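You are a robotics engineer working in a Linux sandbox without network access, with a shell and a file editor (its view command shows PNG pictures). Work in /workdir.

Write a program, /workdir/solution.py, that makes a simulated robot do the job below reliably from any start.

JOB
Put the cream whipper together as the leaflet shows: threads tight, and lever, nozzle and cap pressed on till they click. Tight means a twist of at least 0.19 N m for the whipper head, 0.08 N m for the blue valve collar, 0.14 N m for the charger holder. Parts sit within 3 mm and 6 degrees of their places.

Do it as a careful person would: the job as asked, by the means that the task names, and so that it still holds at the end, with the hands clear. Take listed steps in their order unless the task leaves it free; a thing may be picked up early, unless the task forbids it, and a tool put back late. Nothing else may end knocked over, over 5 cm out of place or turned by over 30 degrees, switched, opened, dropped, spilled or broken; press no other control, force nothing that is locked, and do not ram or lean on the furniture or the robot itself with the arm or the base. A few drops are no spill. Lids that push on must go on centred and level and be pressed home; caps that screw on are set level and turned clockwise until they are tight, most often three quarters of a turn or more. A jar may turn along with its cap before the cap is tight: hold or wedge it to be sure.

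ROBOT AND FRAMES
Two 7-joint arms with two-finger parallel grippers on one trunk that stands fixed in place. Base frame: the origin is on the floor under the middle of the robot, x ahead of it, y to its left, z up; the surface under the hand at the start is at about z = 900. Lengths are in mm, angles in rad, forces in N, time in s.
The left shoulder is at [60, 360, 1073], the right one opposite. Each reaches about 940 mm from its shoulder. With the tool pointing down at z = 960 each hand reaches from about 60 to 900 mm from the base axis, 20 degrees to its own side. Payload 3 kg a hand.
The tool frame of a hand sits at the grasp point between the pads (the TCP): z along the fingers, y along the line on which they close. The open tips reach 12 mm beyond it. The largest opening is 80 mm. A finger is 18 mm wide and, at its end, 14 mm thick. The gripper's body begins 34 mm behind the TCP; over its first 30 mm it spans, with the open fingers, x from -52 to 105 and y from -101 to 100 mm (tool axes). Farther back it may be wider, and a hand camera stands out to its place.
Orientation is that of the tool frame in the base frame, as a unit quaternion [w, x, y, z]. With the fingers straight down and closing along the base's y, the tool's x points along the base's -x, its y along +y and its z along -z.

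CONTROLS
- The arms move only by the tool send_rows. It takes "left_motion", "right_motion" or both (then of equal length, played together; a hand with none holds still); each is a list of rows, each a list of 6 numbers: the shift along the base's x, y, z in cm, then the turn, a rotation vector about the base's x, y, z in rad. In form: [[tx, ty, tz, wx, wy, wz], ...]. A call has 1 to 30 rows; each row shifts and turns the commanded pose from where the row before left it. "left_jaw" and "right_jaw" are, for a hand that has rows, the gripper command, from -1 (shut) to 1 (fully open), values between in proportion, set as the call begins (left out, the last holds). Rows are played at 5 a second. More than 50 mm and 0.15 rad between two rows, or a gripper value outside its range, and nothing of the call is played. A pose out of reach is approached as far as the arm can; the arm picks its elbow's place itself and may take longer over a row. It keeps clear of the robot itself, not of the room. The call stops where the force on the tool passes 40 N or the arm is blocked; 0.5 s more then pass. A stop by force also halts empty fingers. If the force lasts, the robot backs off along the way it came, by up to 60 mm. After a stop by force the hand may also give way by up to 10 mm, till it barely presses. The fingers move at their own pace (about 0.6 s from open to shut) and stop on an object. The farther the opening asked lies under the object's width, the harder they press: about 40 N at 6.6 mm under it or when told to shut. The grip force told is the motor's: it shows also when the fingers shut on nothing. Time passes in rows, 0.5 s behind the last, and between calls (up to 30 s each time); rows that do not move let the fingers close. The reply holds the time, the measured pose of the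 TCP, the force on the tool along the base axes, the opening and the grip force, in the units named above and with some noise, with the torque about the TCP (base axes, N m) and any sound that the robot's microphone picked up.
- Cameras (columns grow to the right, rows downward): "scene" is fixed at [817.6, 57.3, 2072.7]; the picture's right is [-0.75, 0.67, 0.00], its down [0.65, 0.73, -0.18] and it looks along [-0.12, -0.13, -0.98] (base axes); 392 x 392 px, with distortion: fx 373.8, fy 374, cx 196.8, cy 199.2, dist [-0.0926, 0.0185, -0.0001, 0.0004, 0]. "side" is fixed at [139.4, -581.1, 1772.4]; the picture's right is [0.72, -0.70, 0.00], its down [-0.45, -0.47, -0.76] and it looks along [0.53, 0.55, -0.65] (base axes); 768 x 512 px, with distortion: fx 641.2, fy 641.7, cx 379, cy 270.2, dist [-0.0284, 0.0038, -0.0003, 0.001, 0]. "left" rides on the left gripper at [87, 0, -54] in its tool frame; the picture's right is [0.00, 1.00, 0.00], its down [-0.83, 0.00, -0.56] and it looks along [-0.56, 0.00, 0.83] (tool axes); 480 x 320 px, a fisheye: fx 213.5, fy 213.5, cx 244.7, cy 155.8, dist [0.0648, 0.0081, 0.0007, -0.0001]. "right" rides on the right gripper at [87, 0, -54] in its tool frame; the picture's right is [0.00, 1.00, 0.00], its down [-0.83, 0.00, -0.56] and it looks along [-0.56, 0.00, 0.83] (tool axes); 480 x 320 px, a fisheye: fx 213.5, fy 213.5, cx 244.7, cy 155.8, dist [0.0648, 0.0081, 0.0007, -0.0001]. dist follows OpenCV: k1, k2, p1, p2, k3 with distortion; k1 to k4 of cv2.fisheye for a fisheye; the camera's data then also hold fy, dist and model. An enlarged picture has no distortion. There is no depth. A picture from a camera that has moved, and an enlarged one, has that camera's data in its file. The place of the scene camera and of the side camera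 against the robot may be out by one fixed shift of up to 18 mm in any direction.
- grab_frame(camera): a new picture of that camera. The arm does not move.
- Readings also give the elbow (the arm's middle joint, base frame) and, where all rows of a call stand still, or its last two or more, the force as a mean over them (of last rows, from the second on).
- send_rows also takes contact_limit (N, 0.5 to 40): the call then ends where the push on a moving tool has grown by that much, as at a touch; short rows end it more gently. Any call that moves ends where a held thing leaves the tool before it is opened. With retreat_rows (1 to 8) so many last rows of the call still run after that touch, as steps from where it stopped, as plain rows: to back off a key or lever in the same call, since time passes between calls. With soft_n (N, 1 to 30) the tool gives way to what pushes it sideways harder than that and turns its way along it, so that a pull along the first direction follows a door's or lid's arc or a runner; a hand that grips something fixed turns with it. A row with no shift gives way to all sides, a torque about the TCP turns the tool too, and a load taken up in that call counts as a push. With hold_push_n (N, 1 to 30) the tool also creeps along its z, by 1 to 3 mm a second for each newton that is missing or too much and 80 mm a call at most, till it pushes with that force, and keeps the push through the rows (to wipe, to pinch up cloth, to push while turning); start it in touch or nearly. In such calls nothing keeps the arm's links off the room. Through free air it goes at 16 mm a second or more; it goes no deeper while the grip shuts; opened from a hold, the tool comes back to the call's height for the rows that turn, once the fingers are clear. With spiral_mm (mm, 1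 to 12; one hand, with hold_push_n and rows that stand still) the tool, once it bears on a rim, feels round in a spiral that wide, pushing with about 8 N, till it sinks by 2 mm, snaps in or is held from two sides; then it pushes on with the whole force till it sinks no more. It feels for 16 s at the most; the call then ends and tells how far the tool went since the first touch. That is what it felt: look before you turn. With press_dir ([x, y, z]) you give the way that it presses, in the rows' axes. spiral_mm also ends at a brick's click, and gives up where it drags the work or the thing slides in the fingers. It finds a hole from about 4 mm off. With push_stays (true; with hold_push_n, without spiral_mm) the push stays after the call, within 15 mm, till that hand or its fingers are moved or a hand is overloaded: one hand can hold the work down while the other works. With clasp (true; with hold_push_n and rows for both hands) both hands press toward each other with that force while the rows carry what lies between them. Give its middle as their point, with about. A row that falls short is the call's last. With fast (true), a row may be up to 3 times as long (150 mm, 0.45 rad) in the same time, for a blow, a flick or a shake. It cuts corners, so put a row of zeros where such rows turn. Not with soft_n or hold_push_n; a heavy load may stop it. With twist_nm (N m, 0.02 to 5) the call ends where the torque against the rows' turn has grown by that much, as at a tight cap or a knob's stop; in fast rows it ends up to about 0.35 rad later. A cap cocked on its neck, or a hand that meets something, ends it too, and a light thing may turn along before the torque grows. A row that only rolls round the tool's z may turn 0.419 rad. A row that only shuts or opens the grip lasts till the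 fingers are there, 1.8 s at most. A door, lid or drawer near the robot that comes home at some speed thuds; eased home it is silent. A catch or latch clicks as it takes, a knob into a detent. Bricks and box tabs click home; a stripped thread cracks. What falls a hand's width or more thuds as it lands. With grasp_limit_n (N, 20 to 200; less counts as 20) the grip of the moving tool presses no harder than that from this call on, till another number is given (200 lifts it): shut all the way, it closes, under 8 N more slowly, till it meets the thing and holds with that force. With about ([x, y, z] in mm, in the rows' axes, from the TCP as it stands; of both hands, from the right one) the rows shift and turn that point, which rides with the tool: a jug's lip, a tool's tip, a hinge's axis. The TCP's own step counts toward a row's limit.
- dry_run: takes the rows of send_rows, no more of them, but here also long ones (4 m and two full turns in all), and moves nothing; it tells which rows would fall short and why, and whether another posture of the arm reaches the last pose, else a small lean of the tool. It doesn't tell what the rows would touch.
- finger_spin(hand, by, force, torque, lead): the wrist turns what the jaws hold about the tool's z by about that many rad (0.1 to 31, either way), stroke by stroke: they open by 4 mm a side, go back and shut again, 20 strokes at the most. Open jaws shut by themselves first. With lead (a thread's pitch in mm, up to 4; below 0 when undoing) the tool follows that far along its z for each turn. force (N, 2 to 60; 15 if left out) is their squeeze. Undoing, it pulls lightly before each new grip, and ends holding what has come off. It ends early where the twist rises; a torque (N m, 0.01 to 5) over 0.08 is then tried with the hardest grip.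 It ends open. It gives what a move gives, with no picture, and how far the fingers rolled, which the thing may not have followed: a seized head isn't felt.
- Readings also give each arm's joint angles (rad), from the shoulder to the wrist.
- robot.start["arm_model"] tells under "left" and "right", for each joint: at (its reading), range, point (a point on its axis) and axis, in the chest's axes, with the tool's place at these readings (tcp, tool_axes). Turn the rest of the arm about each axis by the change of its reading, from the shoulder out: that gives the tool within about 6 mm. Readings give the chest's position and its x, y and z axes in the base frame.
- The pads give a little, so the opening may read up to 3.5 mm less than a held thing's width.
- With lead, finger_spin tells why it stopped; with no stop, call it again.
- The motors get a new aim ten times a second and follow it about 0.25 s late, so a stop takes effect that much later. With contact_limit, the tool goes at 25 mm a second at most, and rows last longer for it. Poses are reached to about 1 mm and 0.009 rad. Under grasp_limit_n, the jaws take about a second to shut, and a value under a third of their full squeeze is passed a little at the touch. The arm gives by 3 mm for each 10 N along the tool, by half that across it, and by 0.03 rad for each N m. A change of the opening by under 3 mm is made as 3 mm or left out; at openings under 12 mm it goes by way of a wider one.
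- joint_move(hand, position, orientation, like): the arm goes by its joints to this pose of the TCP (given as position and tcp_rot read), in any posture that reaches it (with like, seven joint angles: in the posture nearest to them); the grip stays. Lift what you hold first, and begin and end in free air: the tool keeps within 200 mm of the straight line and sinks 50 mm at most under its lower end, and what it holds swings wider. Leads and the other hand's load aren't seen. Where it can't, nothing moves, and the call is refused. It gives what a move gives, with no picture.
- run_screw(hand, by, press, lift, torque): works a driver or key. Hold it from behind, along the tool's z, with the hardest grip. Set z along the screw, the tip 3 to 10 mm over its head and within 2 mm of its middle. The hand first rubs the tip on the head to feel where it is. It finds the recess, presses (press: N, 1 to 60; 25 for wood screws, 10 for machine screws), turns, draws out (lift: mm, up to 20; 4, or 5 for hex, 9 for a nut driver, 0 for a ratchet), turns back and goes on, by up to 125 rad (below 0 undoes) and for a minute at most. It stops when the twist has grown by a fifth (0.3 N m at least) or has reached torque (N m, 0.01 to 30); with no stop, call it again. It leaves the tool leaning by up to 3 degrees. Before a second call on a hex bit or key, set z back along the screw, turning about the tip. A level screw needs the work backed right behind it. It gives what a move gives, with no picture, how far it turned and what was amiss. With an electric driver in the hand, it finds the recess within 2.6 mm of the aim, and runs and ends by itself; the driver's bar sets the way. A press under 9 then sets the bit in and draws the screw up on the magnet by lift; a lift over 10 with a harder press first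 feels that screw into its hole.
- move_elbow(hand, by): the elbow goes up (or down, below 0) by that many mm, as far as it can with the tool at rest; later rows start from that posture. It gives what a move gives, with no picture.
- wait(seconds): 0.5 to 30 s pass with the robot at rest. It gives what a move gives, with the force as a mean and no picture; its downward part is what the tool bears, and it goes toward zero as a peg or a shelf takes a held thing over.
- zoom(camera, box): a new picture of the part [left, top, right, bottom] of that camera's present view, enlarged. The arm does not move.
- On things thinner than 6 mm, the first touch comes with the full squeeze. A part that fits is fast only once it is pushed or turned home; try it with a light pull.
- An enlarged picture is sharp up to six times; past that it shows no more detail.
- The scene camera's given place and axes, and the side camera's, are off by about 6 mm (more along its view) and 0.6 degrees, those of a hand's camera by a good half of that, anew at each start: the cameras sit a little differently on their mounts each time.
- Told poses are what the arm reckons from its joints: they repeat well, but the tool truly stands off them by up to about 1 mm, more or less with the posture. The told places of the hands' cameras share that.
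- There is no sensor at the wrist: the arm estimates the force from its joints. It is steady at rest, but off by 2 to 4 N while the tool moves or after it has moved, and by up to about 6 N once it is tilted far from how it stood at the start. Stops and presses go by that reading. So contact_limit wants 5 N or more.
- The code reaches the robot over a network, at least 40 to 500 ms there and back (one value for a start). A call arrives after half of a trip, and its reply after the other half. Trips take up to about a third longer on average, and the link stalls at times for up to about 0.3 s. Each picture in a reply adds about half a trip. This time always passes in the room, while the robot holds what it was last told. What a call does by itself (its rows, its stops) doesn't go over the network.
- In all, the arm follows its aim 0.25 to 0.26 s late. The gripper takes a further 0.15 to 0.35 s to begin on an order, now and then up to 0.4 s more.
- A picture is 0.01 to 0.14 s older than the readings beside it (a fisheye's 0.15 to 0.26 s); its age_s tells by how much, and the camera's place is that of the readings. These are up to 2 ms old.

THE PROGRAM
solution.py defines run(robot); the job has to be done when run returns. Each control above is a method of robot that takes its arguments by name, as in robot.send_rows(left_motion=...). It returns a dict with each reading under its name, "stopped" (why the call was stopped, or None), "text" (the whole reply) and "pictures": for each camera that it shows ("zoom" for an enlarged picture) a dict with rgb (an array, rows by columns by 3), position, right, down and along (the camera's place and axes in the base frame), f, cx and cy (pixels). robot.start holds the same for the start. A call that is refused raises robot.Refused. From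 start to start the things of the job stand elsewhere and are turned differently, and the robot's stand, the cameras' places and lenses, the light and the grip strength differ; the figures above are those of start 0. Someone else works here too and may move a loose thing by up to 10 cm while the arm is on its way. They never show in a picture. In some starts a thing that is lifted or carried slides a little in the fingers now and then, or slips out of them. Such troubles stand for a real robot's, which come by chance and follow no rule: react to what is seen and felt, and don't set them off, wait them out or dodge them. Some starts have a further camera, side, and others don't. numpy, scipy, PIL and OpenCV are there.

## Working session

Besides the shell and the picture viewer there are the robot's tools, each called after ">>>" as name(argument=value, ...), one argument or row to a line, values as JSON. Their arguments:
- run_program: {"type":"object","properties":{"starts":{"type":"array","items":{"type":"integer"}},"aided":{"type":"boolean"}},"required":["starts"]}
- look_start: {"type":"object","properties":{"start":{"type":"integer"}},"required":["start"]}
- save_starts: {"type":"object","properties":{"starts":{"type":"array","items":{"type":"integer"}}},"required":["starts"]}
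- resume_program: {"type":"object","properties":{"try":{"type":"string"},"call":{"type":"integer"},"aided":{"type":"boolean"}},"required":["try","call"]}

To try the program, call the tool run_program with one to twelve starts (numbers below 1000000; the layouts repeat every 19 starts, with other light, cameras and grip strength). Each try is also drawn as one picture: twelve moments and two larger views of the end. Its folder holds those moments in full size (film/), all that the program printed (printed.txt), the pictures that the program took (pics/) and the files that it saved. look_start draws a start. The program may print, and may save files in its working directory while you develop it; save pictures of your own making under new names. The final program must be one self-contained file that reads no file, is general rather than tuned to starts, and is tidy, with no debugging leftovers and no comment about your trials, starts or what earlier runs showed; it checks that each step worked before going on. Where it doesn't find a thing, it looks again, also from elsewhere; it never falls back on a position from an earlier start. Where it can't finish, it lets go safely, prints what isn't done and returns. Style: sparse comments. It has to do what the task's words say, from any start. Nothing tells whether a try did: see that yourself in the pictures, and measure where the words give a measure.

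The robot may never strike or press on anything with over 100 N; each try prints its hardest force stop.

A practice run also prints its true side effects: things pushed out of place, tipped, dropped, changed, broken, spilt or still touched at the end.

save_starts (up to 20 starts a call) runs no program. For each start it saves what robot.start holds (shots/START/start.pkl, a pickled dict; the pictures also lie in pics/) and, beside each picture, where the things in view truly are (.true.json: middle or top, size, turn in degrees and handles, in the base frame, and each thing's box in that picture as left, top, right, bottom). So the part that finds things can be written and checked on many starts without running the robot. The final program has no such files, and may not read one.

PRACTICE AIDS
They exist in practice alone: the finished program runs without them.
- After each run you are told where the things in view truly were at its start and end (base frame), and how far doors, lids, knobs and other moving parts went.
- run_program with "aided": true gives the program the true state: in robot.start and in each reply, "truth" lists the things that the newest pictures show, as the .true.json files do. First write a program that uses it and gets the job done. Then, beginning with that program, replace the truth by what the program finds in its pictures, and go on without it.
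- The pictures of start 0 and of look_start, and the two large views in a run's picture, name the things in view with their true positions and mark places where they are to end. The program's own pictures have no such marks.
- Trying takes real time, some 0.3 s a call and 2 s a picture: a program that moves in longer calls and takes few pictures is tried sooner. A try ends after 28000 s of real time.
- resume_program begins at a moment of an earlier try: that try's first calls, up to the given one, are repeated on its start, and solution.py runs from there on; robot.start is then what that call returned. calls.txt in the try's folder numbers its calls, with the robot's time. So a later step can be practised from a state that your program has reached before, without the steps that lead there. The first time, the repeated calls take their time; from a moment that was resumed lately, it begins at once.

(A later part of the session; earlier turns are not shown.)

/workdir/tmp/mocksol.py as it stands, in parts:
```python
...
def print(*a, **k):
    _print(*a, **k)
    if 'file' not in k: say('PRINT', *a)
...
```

```bash
cd /workdir; cat > lv.py <<'EOF'
import sys,re,glob
for f in sorted(glob.glob(f'runs/{sys.argv[1]}*/log.txt')):
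    o=[];go=False
    for l in open(f):
        w=l.split()
        if len(w)<2: continue
        go|=w[1]=='PLAN'
        if not go: continue
        if w[1]=='STAGED': o.append('\n  DROP %s %s %s'%tuple(w[-3:]))
        elif w[1]=='found':
            m=re.search(r'tilt (\d+)/true (\d+)',l); o.append('f'+w[3][2:]+('(%s/%s)'%m.groups() if m and abs(int(m[1])-int(m[2]))>15 else ''))
        elif w[1]=='PLAN': o.append('P%s,%s,%s'%(w[3][0],w[5],w[7]))
        elif w[1]=='gripped': o.append('g'+w[5])
        elif w[1]=='cleared': o.append('>'+w[-1]+';')
        elif w[1]=='PRINT' and 'another side' not in l: o.append('['+' '.join(w[3:7])+']')
        elif 'leant' in l: o.append('LEANT')
    print(f[5:-8],*o)
EOF
python lv.py 023
```

```text
023_start129 Pr,-0,12 g12 >t0; f.99 Pr,-0,0 g0 
  DROP 587,-153,963 y-14 t90 f.94 Pr,-14,42 g48 >t0; f.00 Pr,87,0 g0 
  DROP 676,-138,963 y-78 t90 f.78 Pr,101,24 g66 >t0; f.92 Pr,-150,0 g0 
  DROP 628,-162,963 y16 t90 f.99 Pr,17,24 g66 >t0; f.00 Pr,88,0 g0 
  DROP 588,-250,963 y-78 t90 f.76 Pr,-78,0 g90 >t90; f.99 Pr,-2,42 g48 >t0; f.00 Pr,91,0 g0 
  DROP 632,-166,963 y223 t90 f.00 Pr,43,24 g66 >t0; f.83 Pr,-149,0 g0 
  DROP 638,-187,957 y-58 t170 f.00 [practice over.] [fitted: lever.]
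023_start130 Pr,-0,0 g0 
  DROP 612,-103,957 y-77 t170 f.00 Pr,13,36 g142 >t90; f.00 Pr,9,0 g90 >t90; f.00 Pr,0,30 g60 >t0; f.94 Pr,-92,0 g0 
  DROP 697,-186,957 y219 t170 f.00 [no hand can grip] >t170; f.98 [no hand can grip] >t170; f.00 [no hand can grip] >t170; f.99 Pr,90,24 g154 >t90; f.99 Pr,-9,36 g54 >t0; f.00 Pr,93,0 g0 
  DROP 691,-140,957 y244 t170 f.00 Pr,-26,18 g159 >t90; f.00 Pr,-9,6 g84 >t0; f.00 Pr,90,0 g0 
  DROP 595,-135,963 y105 t90 f.75 Pr,104,18 g72 >t0; f.00 Pr,88,0 g0 
  DROP 636,-192,964 y189 t0 f.00 [practice over.] [fitted: lever.]
023_start131 Pr,-0,0 g0 
  DROP 575,-142,963 y12 t90 f.99 Pr,12,42 g48 >t0; f.00 Pr,88,0 g0 
  DROP 612,-172,963 y97 t90 f.73 Pr,96,12 g78 >t0; f.00 Pr,88,0 g0 
  DROP 585,-181,964 y170 t0 f.95 Pr,-10,6 g6 
  DROP 652,-143,963 y139 t90 f.87 Pr,139,12 g78 >t0; f.89 Pr,-88,0 g0 
  DROP 618,-234,963 y-83 t90 f.89 Pr,-84,18 g72 >t0; f.93 Pr,-88,0 g0 
  DROP 684,-189,963 y121 t90 f.76 Pr,-59,18 g72 >t0; f.00 Pr,91,0 g0 
  DROP 587,-208,963 y-31 t90 f.93 Pr,150,24 g66 >t0; f.93 Pr,89,0 g0 
  DROP 717,-195,963 y101 t90 f.70 Pr,102,42 g48 >t0; f.92 Pl,-84,0 g0 
  DROP 641,64,957 y89 t170 f.97 [practice over.] [fitted: lever.]
023_start132 Pr,-0,0 g0 [the lever is not] >t0; f.98 Pr,-4,0 g0 
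  DROP 626,-284,963 y100 t90 f.99 Pr,-82,18 g72 >t0; f.81 Pr,28,0 g0 
  DROP 677,-218,963 y171 t90 f.98 Pr,-8,18 g72 >t0; f.81 Pr,32,0 g0 [the lever is not] >t0; f.80 Pr,34,0 g0 
  DROP 587,-232,963 y49 t90 f.81 Pr,49,12 g102 f.98 Pr,1,36 g54 >t0; f.00 Pr,87,0 g0 [the lever is not] >t0; f.99 Pr,99,0 g0 
  DROP 629,-242,963 y69 t90 f.77 Pr,68,24 g66 f.75 Pr,68,24 g66 f.99 Pr,8,18 g72 >t0; f.00 Pr,-90,0 g0 
  DROP 626,-235,957 y-62 t170 f.96 Pr,28,24 g154 [the lever is not] >t170; f.99 Pr,29,24 g154 >t90; f.98 Pr,9,42 g48 >t0; f.00 Pr,-94,0 g0 
  DROP 682,-214,964 y75 t0 f.99 [practice over.] [fitted: lever.]
023_start134 Pr,-0,0 g0 
  DROP 615,-221,964 y152 t0 f.98 Pr,-29,0 g0 
  DROP 659,-165,963 y-47 t90 f.77 Pr,-46,24 g66 >t0; f.00 Pr,89,0 g0 
  DROP 644,-183,963 y10 t90 f.96 Pr,10,24 g66 >t0; f.00 Pr,88,0 g0 
  DROP 604,-147,963 y13 t90 f.99 Pr,14,36 g54 >t0; f.00 Pr,88,0 g0 
  DROP 597,-225,963 y39 t90 f.81 Pr,39,36 g54 >t0; f.00 Pr,88,0 g0 [the lever is not] >t170; f.97 Pr,134,36 g142 >t90; f.99 Pr,9,42 g48 >t0; f.00 Pr,88,0 g0 
  DROP 546,-181,963 y1 t90 f.77 Pr,1,42 g48 >t0; f.00 Pr,87,0 g0 
  DROP 657,-171,957 y217 t170 f.90 [practice over.] [fitted: lever.]
023_start135 Pr,0,0 g0 
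  DROP 585,-134,963 y51 t90 f.83 Pr,51,24 g114 >t90; f.98 Pr,-1,42 g48 >t0; f.00 Pr,88,0 g0 
  DROP 604,-180,957 y-82 t170 f.92 Pr,-171,42 g137 >t90; f.92 Pr,-11,6 g84 >t90; f.93 Pr,-1,42 g48 >t0; f.93 Pr,-87,0 g0 
  DROP 640,-206,963 y79 t90 f.67 [no hand can grip] >t90; f.72 [there is no room] >t90; f.94 [there is no room] >t90; f.92 [there is no room] >t90; f.96 [there is no room] >t90; f.95 [there is no room] >t90; f.94 [there is no room] >t90; f.93 [there is no room] >t90; f.94 [there is no room] >t90; f.93 [there is no room] >t90; [the lever could not] [fitted: lever.]
```

```bash
cd /workdir && grep -A16 'STAGED drop | lever 640' runs/023_start135/log.txt | cut -c1-140; grep -E 'slide_free' runs/023_start130/log.txt | cut -c1-140; grep -c 'hold ' runs/023_start135/log.txt
```

```text
 354.6 STAGED drop | lever 640,-206,963 y79 t90
 357.3 scan right [ 661.9 -183. ]
 357.3   found lever q0.67 err [-0.8 -1.   1. ] dyaw 88.5 tilt 90/true 90
 391.1 slide_free [ 643.4 -176.9  977.7] yaw -165 8.1 | lever 645,-173,963 y114 t90 | bottle 583,7,964 y0 t0
 391.1 PRINT lever: no hand can grip it the way it lies
 391.1 trouble [ 643.4 -176.9  977.7] | lever 645,-173,963 y114 t90
 394.2 cleared | lever 645,-173,963 y105 t90
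 403.3 scan right [ 619.4 -210.8]
 403.3   found lever q0.72 err [-0.6  1.   1. ] dyaw 91.5 tilt 90/true 90
 403.3 PRINT lever: there is no room to grip it
 403.3 trouble [ 560.1 -211.2 1209.9] | lever 645,-173,963 y105 t90
 410.5 cleared | lever 645,-173,963 y105 t90
 412.2 scan right [ 628.8 -184.9]
 412.2   found lever q0.94 err [-0.3  0.4  1. ] dyaw 90.0 tilt 90/true 90
 412.2 PRINT lever: there is no room to grip it
 412.2 trouble [ 568.6 -184.5 1210.1] | lever 645,-173,963 y105 t90
 419.4 cleared | lever 645,-173,963 y105 t90
 249.5 slide_free [ 656.4 -193.6  980.6] yaw -165 13.4 | lever 669,-190,959 y195 t170 | bottle 577,2,964 y0 t0
 281.8 slide_free [ 644.2 -174.1  978.7] yaw 0 12.0 | lever 645,-174,957 y181 t169 | bottle 577,2,964 y0 t0
 311.8 slide_free [ 625.2 -169.3  984.1] yaw -0 12.0 | lever 616,-169,957 y180 t170 | bottle 577,32,964 y0 t0
1
```

```bash
cd /workdir && wc -l src/*.py && cat build.sh
```

```text
  171 src/a_geom.py
  418 src/b_vision.py
  226 src/c_arm.py
  610 src/d_job.py
 1425 total
#!/bin/bash
# ./build.sh [dev]
cd /workdir; cat src/*.py > solution.py
[ "$1" = dev ] && cat hook.py >> solution.py
[ -n "$2" ] && cat $2 >> solution.py
python -m py_compile solution.py && wc -l solution.py
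```

```bash
cd /workdir && cat src/d_job.py
```

```text
# The job.

HOLD_HEIGHT = BOARD + 55
BOTTLE_BOX = np.array([((-55, -31, -29), (200, 31, 33))])
SLANTS = range(-42, 43, 6)
MOST_SKEW = 57
# A hand on the head can turn this far before it meets the other hand's camera.
HEAD_SWEEP = 84
# In this grip (N) the fingers slip on a tight part before its thread could strip.
TIGHTENING_GRIP = 32


def hold_pose(position):
    return moved_to(LEVEL, (position[0] - 2, position[1], HOLD_HEIGHT))


def pinching(point, yaw, slant, floor):
    """The tool pose that pinches the point, with the fingertips kept just above the floor."""
    tool = pointing_down(point, yaw) @ turn(y=slant) @ shift(z=-6)
    tips = apply(tool, block((-9, 9), [0], [12]))[:, 2].min()
    return shift(z=max(floor + 2 - tips, 0)) @ tool


def handling(name, pose):
    """How the part is gripped: a lever that has fallen over is taken by its ends, to be righted."""
    return LEVER_BY_ENDS if name == 'lever' and tilt(pose) > 45 else PARTS[name]


def grasps(name, pose, floor):
    """Tool poses that pinch the part across its axis, each with its skew against that axis."""
    part = handling(name, pose)
    if name == 'lever':
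        yaws = bearing(pose[:3, 0]) + np.array([90, 270] if part is LEVER_BY_ENDS else [0, 180])
    else:
        yaws = bearing(pose[:3, 2]) + np.array([0, 180]) if 12 < tilt(pose) < 168 else range(0, 360, 15)
    for yaw, slant in product(yaws, SLANTS):
        tool = pinching(apply(pose, part.pinch), yaw, slant, floor)
        yield lean(inverse(tool) @ pose), tool


def way_is_free(arm, opening, tool, obstacles, margin):
    """Whether the hand gets down to the pose and back up again."""
    way = (shift(z=rise) @ tool @ shift(z=-back) for rise, back in product(range(0, 151, 50), (0, 40)))
    return all(arm.clearance(arm.within_reach(pose), opening, obstacles) > margin for pose in way)


def crossing(arm, tool, bottle):
    """How far the arm's wrist comes over to the side of the arm that holds the bottle."""
    return max(arm.side * (bottle[1] - apply(tool, WRIST)[1]), 0)


class Job:
    """Keeps track of the whipper and of the loose parts while the arms fit one part after another."""

    def __init__(self, robot):
        self.robot, latest_reply = robot, dict(robot.start)
        self.arms = [Arm(robot, name, latest_reply) for name in ('left', 'right')]
        self.board = Board([robot.start['pictures'][arm.name] for arm in self.arms])
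        self.loose, self.cups, self.done, self.hindered = {}, [], [], []
        self.whipper, self.taken_from, self.favoured_yaw = None, None, 0
        self.worker, self.holder = self.arms[0], None

    @property
    def ceiling(self):
        """A height above the holding hand, the whipper and the next part, unless that is in the hand."""
        names = list(PARTS)[:len(self.done) + (not self.worker.load)]
        tops = [PARTS[name].seat[2] + PARTS[name].rest + bounds(SHAPES[name])[1][2] for name in names]
        return max(HOLD_HEIGHT + 105, BOARD + max(tops, default=0)) + 20

    def seat(self, name):
        return self.whipper.pose @ shift(*PARTS[name].seat)

    def bodies(self, but=None):
        loose = [body for name, body in self.loose.items() if name != but]
        return loose + [self.whipper] * bool(self.whipper)

    def clutter(self, but=None):
        bodies = [body for name, body in self.loose.items() if name != but] + self.cups
        return np.vstack([np.zeros((0, 3))] + [cloud(body.pieces, body.pose)[::3] for body in bodies])

    def station(self):
        """Points on the whipper and on the hand that holds it."""
        hand = apply(hold_pose(self.whipper.pose[:3, 3]), box_points(hand_boxes(60)))
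        return np.r_[cloud(self.whipper.pieces, self.whipper.pose)[::3], hand]

    # Finding things.

    def overview(self, arm, spot, yaw=0.0):
        pose = pointing_down((*spot[:2], BOARD + 246), yaw) @ shift(x=60)
        arm.travel(arm.raised(pose, self.ceiling), self.ceiling, jaw=80)
        return arm.view((95, 5, 395, 205))

    def scan(self, arm, spot, names, yaw, floors):
        """Looks down at the area round the spot for the named parts; a single one may have fallen over."""
        wide, views = self.overview(arm, spot, yaw), {}
        for floor, name in product(floors, names):
            found = [self.loose[name]] if name in self.loose else []
            if found and floor == COUNTER:
                continue
            for pixel in patches(wide, name, self.board, floor, self.bodies()):
                point, key = wide.point(pixel, floor), tuple(pixel // 20)
                if key not in views:
                    views[key] = arm.look([point], 130 if name == 'bottle' else 95)
                found += [recognise(views[key], name, point, overturned, self.board, self.bodies() + self.cups)
                          for overturned in {False, len(names) == 1 and name in FALLEN}]
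            if found and best_of(found).quality > (GOOD if name in ('bottle', 'head', 'valve') else SURE):
                self.loose[name] = best_of(found)

    def survey(self, names):
        """Searches the board, and then from other sides also the counter round it, for the parts."""
        if self.holder:
            self.withdraw(self.worker)
            self.let_go()
        for ahead, yaw in ((0, 0), (-150, 0), (0, 60), (100, -30)):
            floors = (BOARD, COUNTER) if ahead and len(names) == 1 else (BOARD,)
            for arm, offsets in zip(self.arms, ((0.6,), (0, -0.6))):
                for offset in offsets:
                    if any(name not in self.loose for name in names):
                        spot = apply(self.board.pose, (ahead, offset * self.board.half[1], 0))
                        self.scan(arm, spot, names, -yaw * arm.side, floors)
                self.withdraw(arm)

    def find(self, name, near):
        """Looks for a part that has gone astray: where it was last, on its seat, then everywhere."""
        if near is not None:
            self.scan(self.worker, near, [name], 0, (BOARD, COUNTER))
            if name not in self.loose:
                body = self.on_seat(name, self.views_from_above(self.worker, self.whipper))
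                if body.quality > SURE:
                    self.loose[name] = body
            if name not in self.loose:
                self.scan(self.worker, near, [name], -100 * self.worker.side, (BOARD, COUNTER))
        if name not in self.loose:
            self.survey([name])
        return name in self.loose

    def on_seat(self, name, views):
        """The best fit of the part where it would rest on the whipper."""
        pose = self.seat(name) @ shift(z=PARTS[name].rest + 2)
        return best_turn(views, name, SHAPES[name], pose, (2, 2, 4, 3, 3), [self.whipper])

    def views_from_above(self, arm, body):
        """Two pictures of the body, with the hand turned a quarter between them."""
        poses = [arm.raised(pointing_down(body.pose[:3, 3], yaw - 15 * arm.side), self.ceiling)
                 for yaw in (-50, 50)]
        points, views = cloud(body.pieces, body.pose), []
        for pose in sorted(poses, key=lambda pose: abs(arm.roll_of(pose) - arm.roll_of(arm.pose))):
            arm.travel(pose, self.ceiling, jaw=80)
            views.append(arm.look(points[points[:, 2] > points[:, 2].max() - 110], 20))
        return views

    def inspect(self, arm, views=None):
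        """Measures where the whipper stands and how its head is turned; returns whether it was seen."""
        views = views or self.views_from_above(arm, self.whipper)
        slack = (3, 3, 0, 0, 0, 4) if self.holder and arm.camera.calibrated else (6, 6, 0, 0, 0, 4)
        body = fit(views, Body(self.whipper.pieces, self.whipper.pose, slack))
        self.whipper.quality = body.quality
        if body.quality > FAIR:
            self.whipper.pose = body.pose
        return body.quality > FAIR

    def find_whipper(self, arm):
        """Measures the whipper where it stood, or else looks for it round that place."""
        if self.inspect(arm):
            return
        stood = self.whipper.pose
        wide, offsets = self.overview(arm, stood[:3, 3]), np.arange(-100, 101, 25)
        tries = [fit([wide], Body(self.whipper.pieces, shift(*offset) @ stood, (10, 10, 0, 0, 0, 10)))
                 for offset in block(offsets, offsets, [0]) if norm(offset) < 115]
        for body in sorted(tries, key=lambda body: -body.quality)[:3]:
            self.whipper.pose = body.pose
            if self.inspect(arm):
                return
        self.whipper.pose = stood
        raise Setback('the bottle is not where it stood')

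    # Holding the bottle.

    def withdraw(self, arm):
        if norm(step_between(arm.pose, arm.park)) > 10:
            arm.travel(arm.park, self.ceiling)

    def let_go(self):
        arm = self.holder
        if arm:
            arm.release(80)
            back = hold_pose(self.whipper.pose[:3, 3]) @ shift(2, 0, -70)
            arm.go(at_height(back, max(back[2, 3], arm.pose[2, 3])), pace=20)
            arm.go(shift(-80, 60 * arm.side) @ at_height(back, BOARD + 186))
            arm.change_posture(arm.park, self.robot.start[f'{arm.name}_joint angles'])
            self.holder = None

    def take_hold(self):
        """Has the other hand grip the bottle from the robot's side, low enough to leave its top free."""
        arm = next(arm for arm in self.arms if arm is not self.worker)
        if self.holder is arm and arm.load and arm.holds():
            return
        self.let_go()
        self.withdraw(self.worker)
        self.find_whipper(arm)
        hold = hold_pose(self.whipper.pose[:3, 3])
        ready = at_height(hold, BOARD + 186) @ shift(z=-150)
        arm.travel(pointing_down(ready[:3, 3] + (0, 100 * arm.side, 100)), self.ceiling)
        arm.change_posture(ready, SIDE_POSTURE)
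        self.holder = arm
        if not arm.go(hold @ shift(z=-70), pace=10, contact_limit=15):
            view = arm.look(cloud(self.whipper.pieces, self.whipper.pose))
            still_there = fit([view], Body(self.whipper.pieces, self.whipper.pose)).quality > FAINT
            if still_there and not arm.go(hold, pace=5, contact_limit=10):
                self.clasp()
                return
        self.let_go()
        raise Setback('the hand did not get to the bottle')

    def clasp(self):
        """Shuts the holding hand on the bottle, which may shift it a little."""
        self.whipper.quality = 0
        self.holder.take('bottle', BOTTLE_WIDTH)

    def renew_hold(self):
        """Grips the bottle anew if it is seen to have slid in the fingers; returns whether it had."""
        hold = hold_pose(self.whipper.pose[:3, 3])
        slid = abs(step_between(self.holder.pose, hold)[0]) > 4
        if slid:
            self.holder.release(70)
            self.holder.go(hold, pace=5, contact_limit=10)
            self.clasp()
        return slid

    def spots(self):
        """The bottle's place, and those along the board's near edge to which it can be slid freely."""
        here, clutter = self.whipper.pose[:3, 3], self.clutter()
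        if any(body.pose[2, 3] > HOLD_HEIGHT for body in self.loose.values()):
            return [here]
        boxes = np.r_[hand_boxes(60), BOTTLE_BOX]
        least = min(clearance(hold_pose(here), boxes, clutter) - 1, 10)
        along = np.arange(100 - self.board.half[1], self.board.half[1] - 100, 15)
        edge = apply(self.board.pose, block([55 - self.board.half[0]], along, [0]))
        return [here] + [spot for spot in edge if self.holder.stretch(hold_pose(spot)) < REACH - 80
                         and all(clearance(hold_pose(point), boxes, clutter) > least
                                 for point in np.linspace(here, spot, int(norm(spot - here) / 15) + 2))]

    def workable(self, spot, name):
        """Whether the working hand reaches over the whipper with the part, were the bottle at the spot."""
        height = max(bounds(self.whipper.pieces, self.whipper.pose)[1][2], HOLD_HEIGHT + 105)
        return self.worker.stretch(pointing_down((*spot[:2], height + PARTS[name].pinch[2] + 35))) < REACH - 25

    def slide_bottle(self, spot):
        arm, way = self.holder, spot - self.whipper.pose[:3, 3]
        if norm(way) > 1:
            start = at_height(moved_to(LEVEL, arm.pose[:3, 3]), HOLD_HEIGHT)
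            end = shift(*way[:2]) @ start
            try:
                arm.go(shift(z=3) @ start, shift(z=3) @ end, end, pace=20)
            finally:
                self.whipper.pose = shift(*step_between(start, arm.pose)[:2]) @ self.whipper.pose
                self.whipper.quality = 0
            arm.release(65)
            self.clasp()

    # Picking up.

    def room(self, arm, opening, tool, obstacles):
        """The open hand's clearance at a pose low over the board; negative where it cannot be."""
        hand = apply(tool, box_points(hand_boxes(opening)[:3], 40))
        if arm.reaches(tool, tool @ shift(z=-40)) and (hand[:, 2] > self.board.floor(hand) + 3).all():
            return arm.clearance(tool, opening, obstacles)
        return -1

    def possible_grasps(self, arm, name, pose, obstacles):
        """The arm's grasps of the part as (cost, tool pose); the plain grasp costs least."""
        found = []
        for skew, tool in grasps(name, pose, self.board.floor(pose[:3, 3])):
            room = self.room(arm, handling(name, pose).width + 16, tool, obstacles)
            if room > 1:
                cost = 10 * skew + 500 * (skew > MOST_SKEW) + 10 * max(5 - room, 0)
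                found.append((cost + abs(wrap(hand_yaw(tool) - self.favoured_yaw)) / 5, tool))
        return sorted(found, key=lambda grasp: grasp[0])

    def slide_free(self, name):
        """Pinches a hemmed-in part wherever there is room, and slides it a little toward open space."""
        arm, body = self.worker, self.loose[name]
        middle = np.mean(bounds(body.pieces, body.pose), axis=0)
        self.take_hold()
        self.slide_bottle(min(self.spots(), key=lambda spot: abs(norm(spot - middle) - 220)))
        points, obstacles = cloud(body.pieces, body.pose), np.r_[self.clutter(but=name), self.station()]
        floor, options = self.board.floor(middle), []
        for share, yaw, slant in product((0, 0.6, -0.6), range(0, 360, 15), (0, 30, -30)):
            tool = pinching(middle + share * (body.pose[:3, 3] - middle), yaw, slant, floor)
            opening = 2 * abs(apply(inverse(tool), points)[:, 1]).max() + 10
            room = min(self.room(arm, opening, pose, obstacles) for pose in (tool, shift(z=40) @ tool))
            if opening < 80 and room > 0:
                options.append((abs(slant) / 10 + abs(share) + opening / 20 - min(room, 6), opening, tool))
        if options:
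            _, opening, tool = min(options, key=lambda option: option[0])
            end = max([end for end in circle(30, middle) if self.board.floor(end) == floor], key=lambda end: min(
                norm(obstacles - end).min(), abs(self.board.margin(end)), 70) - norm(end - arm.shoulder) / 5)
< truncated lines 300-316 >
...etback('no hand can grip it the way it lies')
        _, self.worker, options = min(choices, key=lambda choice: choice[0])
        self.take_hold()
        here, station = self.whipper.pose[:3, 3], self.station()
        spots = [(min(norm(spot - here), 20 + norm(spot - here) / 10) + 40 * (not self.workable(spot, name)), spot)
                 for spot in self.spots()]
        plans = [(cost + effort + 2 * crossing(self.worker, tool, spot), tool, spot)
                 for cost, tool in options for effort, spot in spots]
        opening = handling(name, self.loose[name].pose).width + 16
        for margin, (_, tool, spot) in product((10, 0), sorted(plans, key=lambda plan: plan[0])):
            if way_is_free(self.worker, opening, tool, station + spot - here, margin):
                self.slide_bottle(spot)
                return tool
        raise Hindrance('there is no room to grip it')

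    def pick(self, name):
        tool = self.plan_pick(name)
        arm, seen = self.worker, self.loose[name]
        if self.whipper.quality < FAIR:
            self.find_whipper(arm)
            if self.renew_hold():
                self.find_whipper(arm)
        views = [] if arm.camera.calibrated else self.views_from_above(arm, seen)
        near, floor = tool @ shift(z=-40), self.board.floor(seen.pose[:3, 3])
        arm.travel(near if floor == BOARD else arm.raised(near, self.ceiling), self.ceiling,
                   jaw=handling(name, seen.pose).width + 16)
        if floor < BOARD and arm.go(near, pace=5, contact_limit=8):
            raise Setback('something on the counter is in the way')
        views.append(arm.look(cloud(seen.pieces, seen.pose), 18))
        body = fit(views, Body(seen.pieces, seen.pose, seen.slack), self.bodies(but=name) + self.cups)
        if body.quality < FAINT:
            raise Setback('it is no longer where it was seen')
        options = [pose for _, pose in grasps(name, body.pose, floor)]
        self.close_on(name, body.pose, min(options, key=lambda pose: norm(step_between(tool, pose)[3:])))
        arm.go(shift(z=25) @ arm.pose, pace=12)

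    def close_on(self, name, pose, tool):
        arm, part = self.worker, handling(name, pose)
        arm.go(tool @ shift(z=-28))
        arm.go(tool @ shift(z=-6), pace=5, contact_limit=9)
        arm.go(tool, pace=3, contact_limit=8)
        if norm(arm.pose[:3, 3] - tool[:3, 3]) > 4:
            raise Setback('the fingers met something on the way to it')
        arm.take(name, part.width)
        held = inverse(moved_to(tool, arm.pose[:3, 3])) @ pose
        arm.held, arm.clicked = shift(y=-apply(held, part.pinch)[1]) @ held, False
        self.taken_from = pose
        del self.loose[name]

    def better_place(self, name):
        """A free place to lay the held part down, turned so that the hand can grip it as needed."""
        arm, obstacles = self.worker, np.r_[self.clutter(), self.station()]
        grid = block(*(np.arange(70 - half, half - 69, 30) for half in self.board.half), [0])
        spots = sorted(apply(self.board.pose, grid),
                       key=lambda spot: norm(spot - arm.shoulder) / 5 - min(norm(obstacles - spot).min(), 140))
        aim, opening = 180 if name in FLAT else 90, arm.width + 20
        slants = sorted(SLANTS, key=lambda slant: abs(tilt(turn(y=slant) @ arm.held) - aim))
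        for slant, spot, yaw in product(slants[:5], spots[:30], range(0, 360, 30)):
            pose = pointing_down(spot, -yaw * arm.side) @ turn(y=slant) @ arm.held
            pose = shift(z=BOARD - bounds(SHAPES[name], pose)[0][2]) @ pose
            tool = pose @ inverse(arm.held)
            if self.room(arm, opening, tool, obstacles) > 5 and way_is_free(arm, opening, tool, obstacles, 5):
                if name in FLAT:
                    return pose
                options = self.possible_grasps(arm, name, pose, obstacles)
                if options and lean(inverse(options[0][1]) @ pose) < max(MOST_SKEW, tilt(pose) - 36):
                    return pose
        raise Hindrance('there is no room to turn it round')

    def set_down(self, name, pose):
        """Sets the part down at the pose if it is in the hand, and lifts the open hand clear."""
        arm = self.worker
        if arm.load:
            tool = pose @ inverse(arm.held)
            arm.travel(shift(z=40) @ tool, self.ceiling)
            arm.go(shift(z=-2) @ tool, pace=3, contact_limit=7)
        arm.release(max(arm.reading('opening') + 6, PARTS[name].width + 12))
        arm.go(shift(z=25) @ arm.pose, pace=12)

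    # Fitting.

    def placement(self, name, held):
        """The tool's pose, from the seat, at which the held part is home and the hand has most room."""
        arm, seat, part = self.worker, self.seat(name), PARTS[name]
        station, options = self.station(), []
        for spin in [0] if name == 'lever' else range(0, 360, 15):
            tool = shift(z=part.entered) @ seat @ turn(z=spin) @ inverse(held)
            righted = pointing_down(tool[:3, 3], hand_yaw(tool)) if name in THREADS else tool
            room = min(arm.clearance(pose, part.width + 7, station) for pose in (tool, righted))
            if room > -1 and arm.reaches(arm.over(tool, self.ceiling)):
                inward = -tool[:2, 2] @ unit(tool[:2, 3] - arm.shoulder[:2])
                options.append((abs(hand_yaw(tool)) / 30 - min(room, 8) + 6 * inward, spin))
        if not options:
            raise Hindrance('the hand has no room to set it on')
        return turn(z=min(options)[1]) @ inverse(held)

    def bring(self, name):
        """Carries the part over its seat and looks at both; returns the tool's pose for setting it on."""
        arm, here = self.worker, self.whipper.pose[:3, 3]
        if not self.workable(here, name):
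            arm.go(arm.raised(arm.pose, self.ceiling), pace=30)
            spots = sorted(self.spots(), key=lambda spot: norm(spot - here))
            self.slide_bottle(next((spot for spot in spots if self.workable(spot, name)), here))
        for _ in range(3):
            placement = self.placement(name, arm.held)
            arm.travel(arm.over(self.seat(name) @ placement, self.ceiling), self.ceiling)
            view = arm.look(cloud(SHAPES[name], arm.pose @ shift(z=8) @ arm.held), 18)
            held, quality = pose_in_hand(view, name, arm.held, [self.whipper])
            if quality < FAINT and name != 'gasket':
                raise Setback('it has turned in the fingers')
            if held is arm.held:
                break
            arm.held = held
        load = Body(SHAPES[name], view.tool @ arm.held)
        points = cloud(self.whipper.pieces, self.whipper.pose)
        slack = (1, 1, 0, 0, 0, 0.3) if self.whipper.quality > FAIR else (8, 2, 0, 0, 0, 5)
        view = arm.look(points[points[:, 2] > BOARD + 105])
        body = fit([view], Body(self.whipper.pieces, self.whipper.pose, slack), [load])
        if body.quality > FAIR:
            self.whipper = body
        return self.seat(name) @ placement

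    def lower(self, name, home):
        """Lowers the part until it bears, feeling for the way in if it is on a rim; whether it got in."""
        arm, part = self.worker, PARTS[name]

        def entered():
            return arm.foot[2] - self.seat(name)[2, 3] < part.entered

        def touch(target, force):
            return arm.go(at_height(target, home[2, 3] - 8), pace=2, contact_limit=force)

        above = shift(z=part.entered + 10) @ home
        bears = arm.pose[2, 3] > above[2, 3] and arm.go(above, pace=4, contact_limit=8) or touch(home, 7)
        if bears and not entered():
            bears = touch(arm.pose, 10)
        if bears and not entered():
            arm.play([STILL] * 3, hold_push_n=10, spiral_mm=3, press_dir=[0, 0, -1])
        return bears and entered()

    def set_on(self, name):
        for _ in range(3):
            home = self.bring(name)
            if not self.renew_hold() and self.lower(name, home):
                return
        raise Setback('it does not go onto its seat')

    def screw(self, name):
        """Runs the part down in a light grip, then turns on in a firm one; returns the twist felt."""
        arm, part, thread = self.worker, PARTS[name], THREADS[name]
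        centre = apply(self.seat(name), part.pinch) + (part.rest + 5) * UP
        middle, sweep = (0, HEAD_SWEEP) if name == 'head' else (arm.easy_yaw(centre) + 20 * arm.side, 220)
        loose = part.width + 7
        arm.release(loose)
        arm.go(pointing_down(centre, hand_yaw(arm.pose)), pace=5)
        start = pointing_down(centre, middle + sweep / 2)
        arm.roll(arm.roll_of(start) - arm.roll_of(arm.pose), loose)
        for _ in range(int(np.ceil((thread.turns + 0.25) * 360 / sweep))):
            arm.roll(-sweep, part.width - 3, thread.pitch)
            arm.roll(sweep, loose, thread.pitch)
        twists = []
        while len(twists) < 2 or len(twists) < 5 and max(twists) < thread.tight + 0.06:
            arm.roll(-16, 0, grasp_limit_n=TIGHTENING_GRIP)
            gripping = arm.reading('ft_torque')[2]
            arm.grip(loose)
            twists.append(gripping - arm.reading('ft_torque')[2])
        return max(twists)

    def probe(self, name):
        """Touches the top of the released part; returns how far it stands above its place."""
        arm, part = self.worker, PARTS[name]
        top = bounds(SHAPES[name])[1][2]
        tool = self.seat(name) @ self.placement(name, inverse(pointing_down((part.pinch[0], 0, top + 12))))
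        arm.go(shift(z=max(tool[2, 3] + 18 - arm.pose[2, 3], 20)) @ arm.pose, pace=15)
        arm.travel(shift(z=18) @ tool, self.ceiling)
        arm.grip(22 if name == 'gasket' else 0)
        arm.go(shift(z=-8) @ tool, pace=2, contact_limit=7)
        if name in PUSH_FITS and not arm.clicked and abs(arm.pose[2, 3] - tool[2, 3]) < part.entered:
            arm.press(30, 9)
        excess = arm.pose[2, 3] - tool[2, 3]
        arm.go(shift(z=20) @ arm.pose, pace=10)
        return excess

    def fasten(self, name):
        arm, part = self.worker, PARTS[name]
        note = 'clicked on' if name in PUSH_FITS else 'in place'
        if name in THREADS:
            felt = self.screw(name)
            if felt < THREADS[name].tight:
                raise Setback(f'the twist is only {felt:.2f} N m')
            note = f'tight at {felt:.2f} N m'
        elif name in PUSH_FITS and arm.load:
            arm.press(24, part.rest + 5)
        arm.release(part.width + (7 if name == 'lever' else 12))
        excess = self.probe(name)
        if abs(excess) > 2.5:
            raise Setback(f'its top is {excess:+.0f} mm from its place')
        if name in PUSH_FITS and not arm.clicked:
            raise Setback('it did not click')
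        print(f'{name}: {note} ({excess:+.1f} mm)')

    def attempt(self, name):
        offset = inverse(self.seat(name)) @ self.loose[name].pose
        askew = tilt(offset) > 6 or name == 'lever' and abs(bearing(offset[:3, 0])) > 4
        if askew or norm(offset[:2, 3]) > 4 or offset[2, 3] > PARTS[name].entered:
            self.pick(name)
            if lean(self.worker.held) > (8 if name == 'lever' else MOST_SKEW + 4):
                self.taken_from = self.better_place(name)
                raise Setback('it has to be gripped from another side')
            self.set_on(name)
        else:
            del self.loose[name]
            self.take_hold()
            self.worker.travel(self.worker.over(pointing_down(self.seat(name)[:3, 3]), self.ceiling), self.ceiling)
        self.fasten(name)

    def face_lever_away(self):
        """Turns the whole whipper until the lever's pin points away from the holding hand."""
        arm = self.worker
        remaining = (bearing(self.whipper.pose[:3, 0]) - 180) % 360
        if abs(wrap(remaining)) > 20:
            tool = pointing_down(apply(self.seat('head'), (0, 0, 26)), HEAD_SWEEP / 2)
            arm.travel(tool, self.ceiling, jaw=72)
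            self.holder.release(64)
            strokes = int(remaining / HEAD_SWEEP) + 1
            for _ in range(strokes):
                arm.roll(-remaining / strokes, 54)
                arm.roll(remaining / strokes, 68)
            with suppress(Setback):
                self.clasp()
            self.read_head()

    def read_head(self):
        """Finds out which way the head has come to face."""
        views = self.views_from_above(self.worker, self.whipper)
        self.whipper = best_turn(views, 'head', self.whipper.pieces, self.whipper.pose, (1.5, 1.5, 0, 0, 0))
        self.inspect(self.worker, views)

    def add(self, name):
        """Fits one part, trying again after setbacks, and then also with the hand turned."""
        near, self.hindered, self.worker.clicked = None, [], False
        for yaw in (0, 0, 45, -45, 0, 90, -90, 0, 45, -45):
            self.favoured_yaw = yaw
            try:
                if name not in self.loose and not self.find(name, near):
                    break
                self.attempt(name)
                return
            except (Setback, self.robot.Refused) as trouble:
                print(f'{name}: {trouble}')
                if isinstance(trouble, Hindrance):
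                    self.hindered.append(self.worker)
                with suppress(Setback, self.robot.Refused):
                    if self.worker is self.holder:
                        self.let_go()
                    else:
                        self.set_down(name, self.taken_from)
                near = self.loose.pop(name, self.worker).pose[:3, 3]
        raise Setback(f'the {name} could not be found or fitted')

    def assemble(self):
        self.survey(list(AREAS))
        if 'bottle' not in self.loose:
            raise Setback('the bottle is nowhere to be seen')
        self.whipper = self.loose.pop('bottle')
        self.cups = [Body(CUPS[name], self.loose[name].pose) for name in CUPS if name in self.loose]
        for name, part in PARTS.items():
            self.add(name)
            self.done.append(name)
            self.whipper.pieces = self.whipper.pieces + placed(SHAPES[name], shift(*part.seat))
            if name == 'head':
                self.read_head()
                self.face_lever_away()
            else:
                self.inspect(self.worker)

    def stand_clear(self):
        with suppress(Setback, self.robot.Refused):
            if self.worker.load:
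                self.set_down(self.worker.load, self.taken_from)
            if self.worker is not self.holder:
                self.withdraw(self.worker)
        with suppress(Setback, self.robot.Refused):
            self.let_go()


def run(robot):
    job = Job(robot)
    try:
        job.assemble()
    except Exception as trouble:
        print(f'Stopped: {trouble}.')
    job.stand_clear()
    missing = [name for name in PARTS if name not in job.done]
    print(f'Not fitted: {", ".join(missing)}.' if missing else 'The whipper is assembled.')
```

```bash
cd /workdir && sed -n 296,320p src/d_job.py
```

```text
        if options:
            _, opening, tool = min(options, key=lambda option: option[0])
            end = max([end for end in circle(30, middle) if self.board.floor(end) == floor], key=lambda end: min(
                norm(obstacles - end).min(), abs(self.board.margin(end)), 70) - norm(end - arm.shoulder) / 5)
            arm.travel(shift(z=40) @ tool, self.ceiling, jaw=opening, contact_limit=10)
            if not arm.go(tool, pace=4, contact_limit=8):
                arm.grip(0, grasp_limit_n=20)
                arm.go(shift(*end - middle) @ tool, pace=4, contact_limit=8)

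    def plan_pick(self, name):
        """Chooses a hand and a grasp, and has the other hand hold the bottle where it leaves room."""
        choices = []
        for arm in self.arms:
            options = self.possible_grasps(arm, name, self.loose[name].pose, self.clutter(but=name))
            if options:
                cost, tool = options[0]
                cost += 3 * crossing(arm, tool, self.whipper.pose[:3, 3]) + 150 * (arm is self.holder)
                choices.append((cost + 500 * self.hindered.count(arm), arm, options))
        if not choices:
            self.slide_free(name)
            raise Setback('no hand can grip it the way it lies')
        _, self.worker, options = min(choices, key=lambda choice: choice[0])
        self.take_hold()
        here, station = self.whipper.pose[:3, 3], self.station()
        spots = [(min(norm(spot - here), 20 + norm(spot - here) / 10) + 40 * (not self.workable(spot, name)), spot)
```

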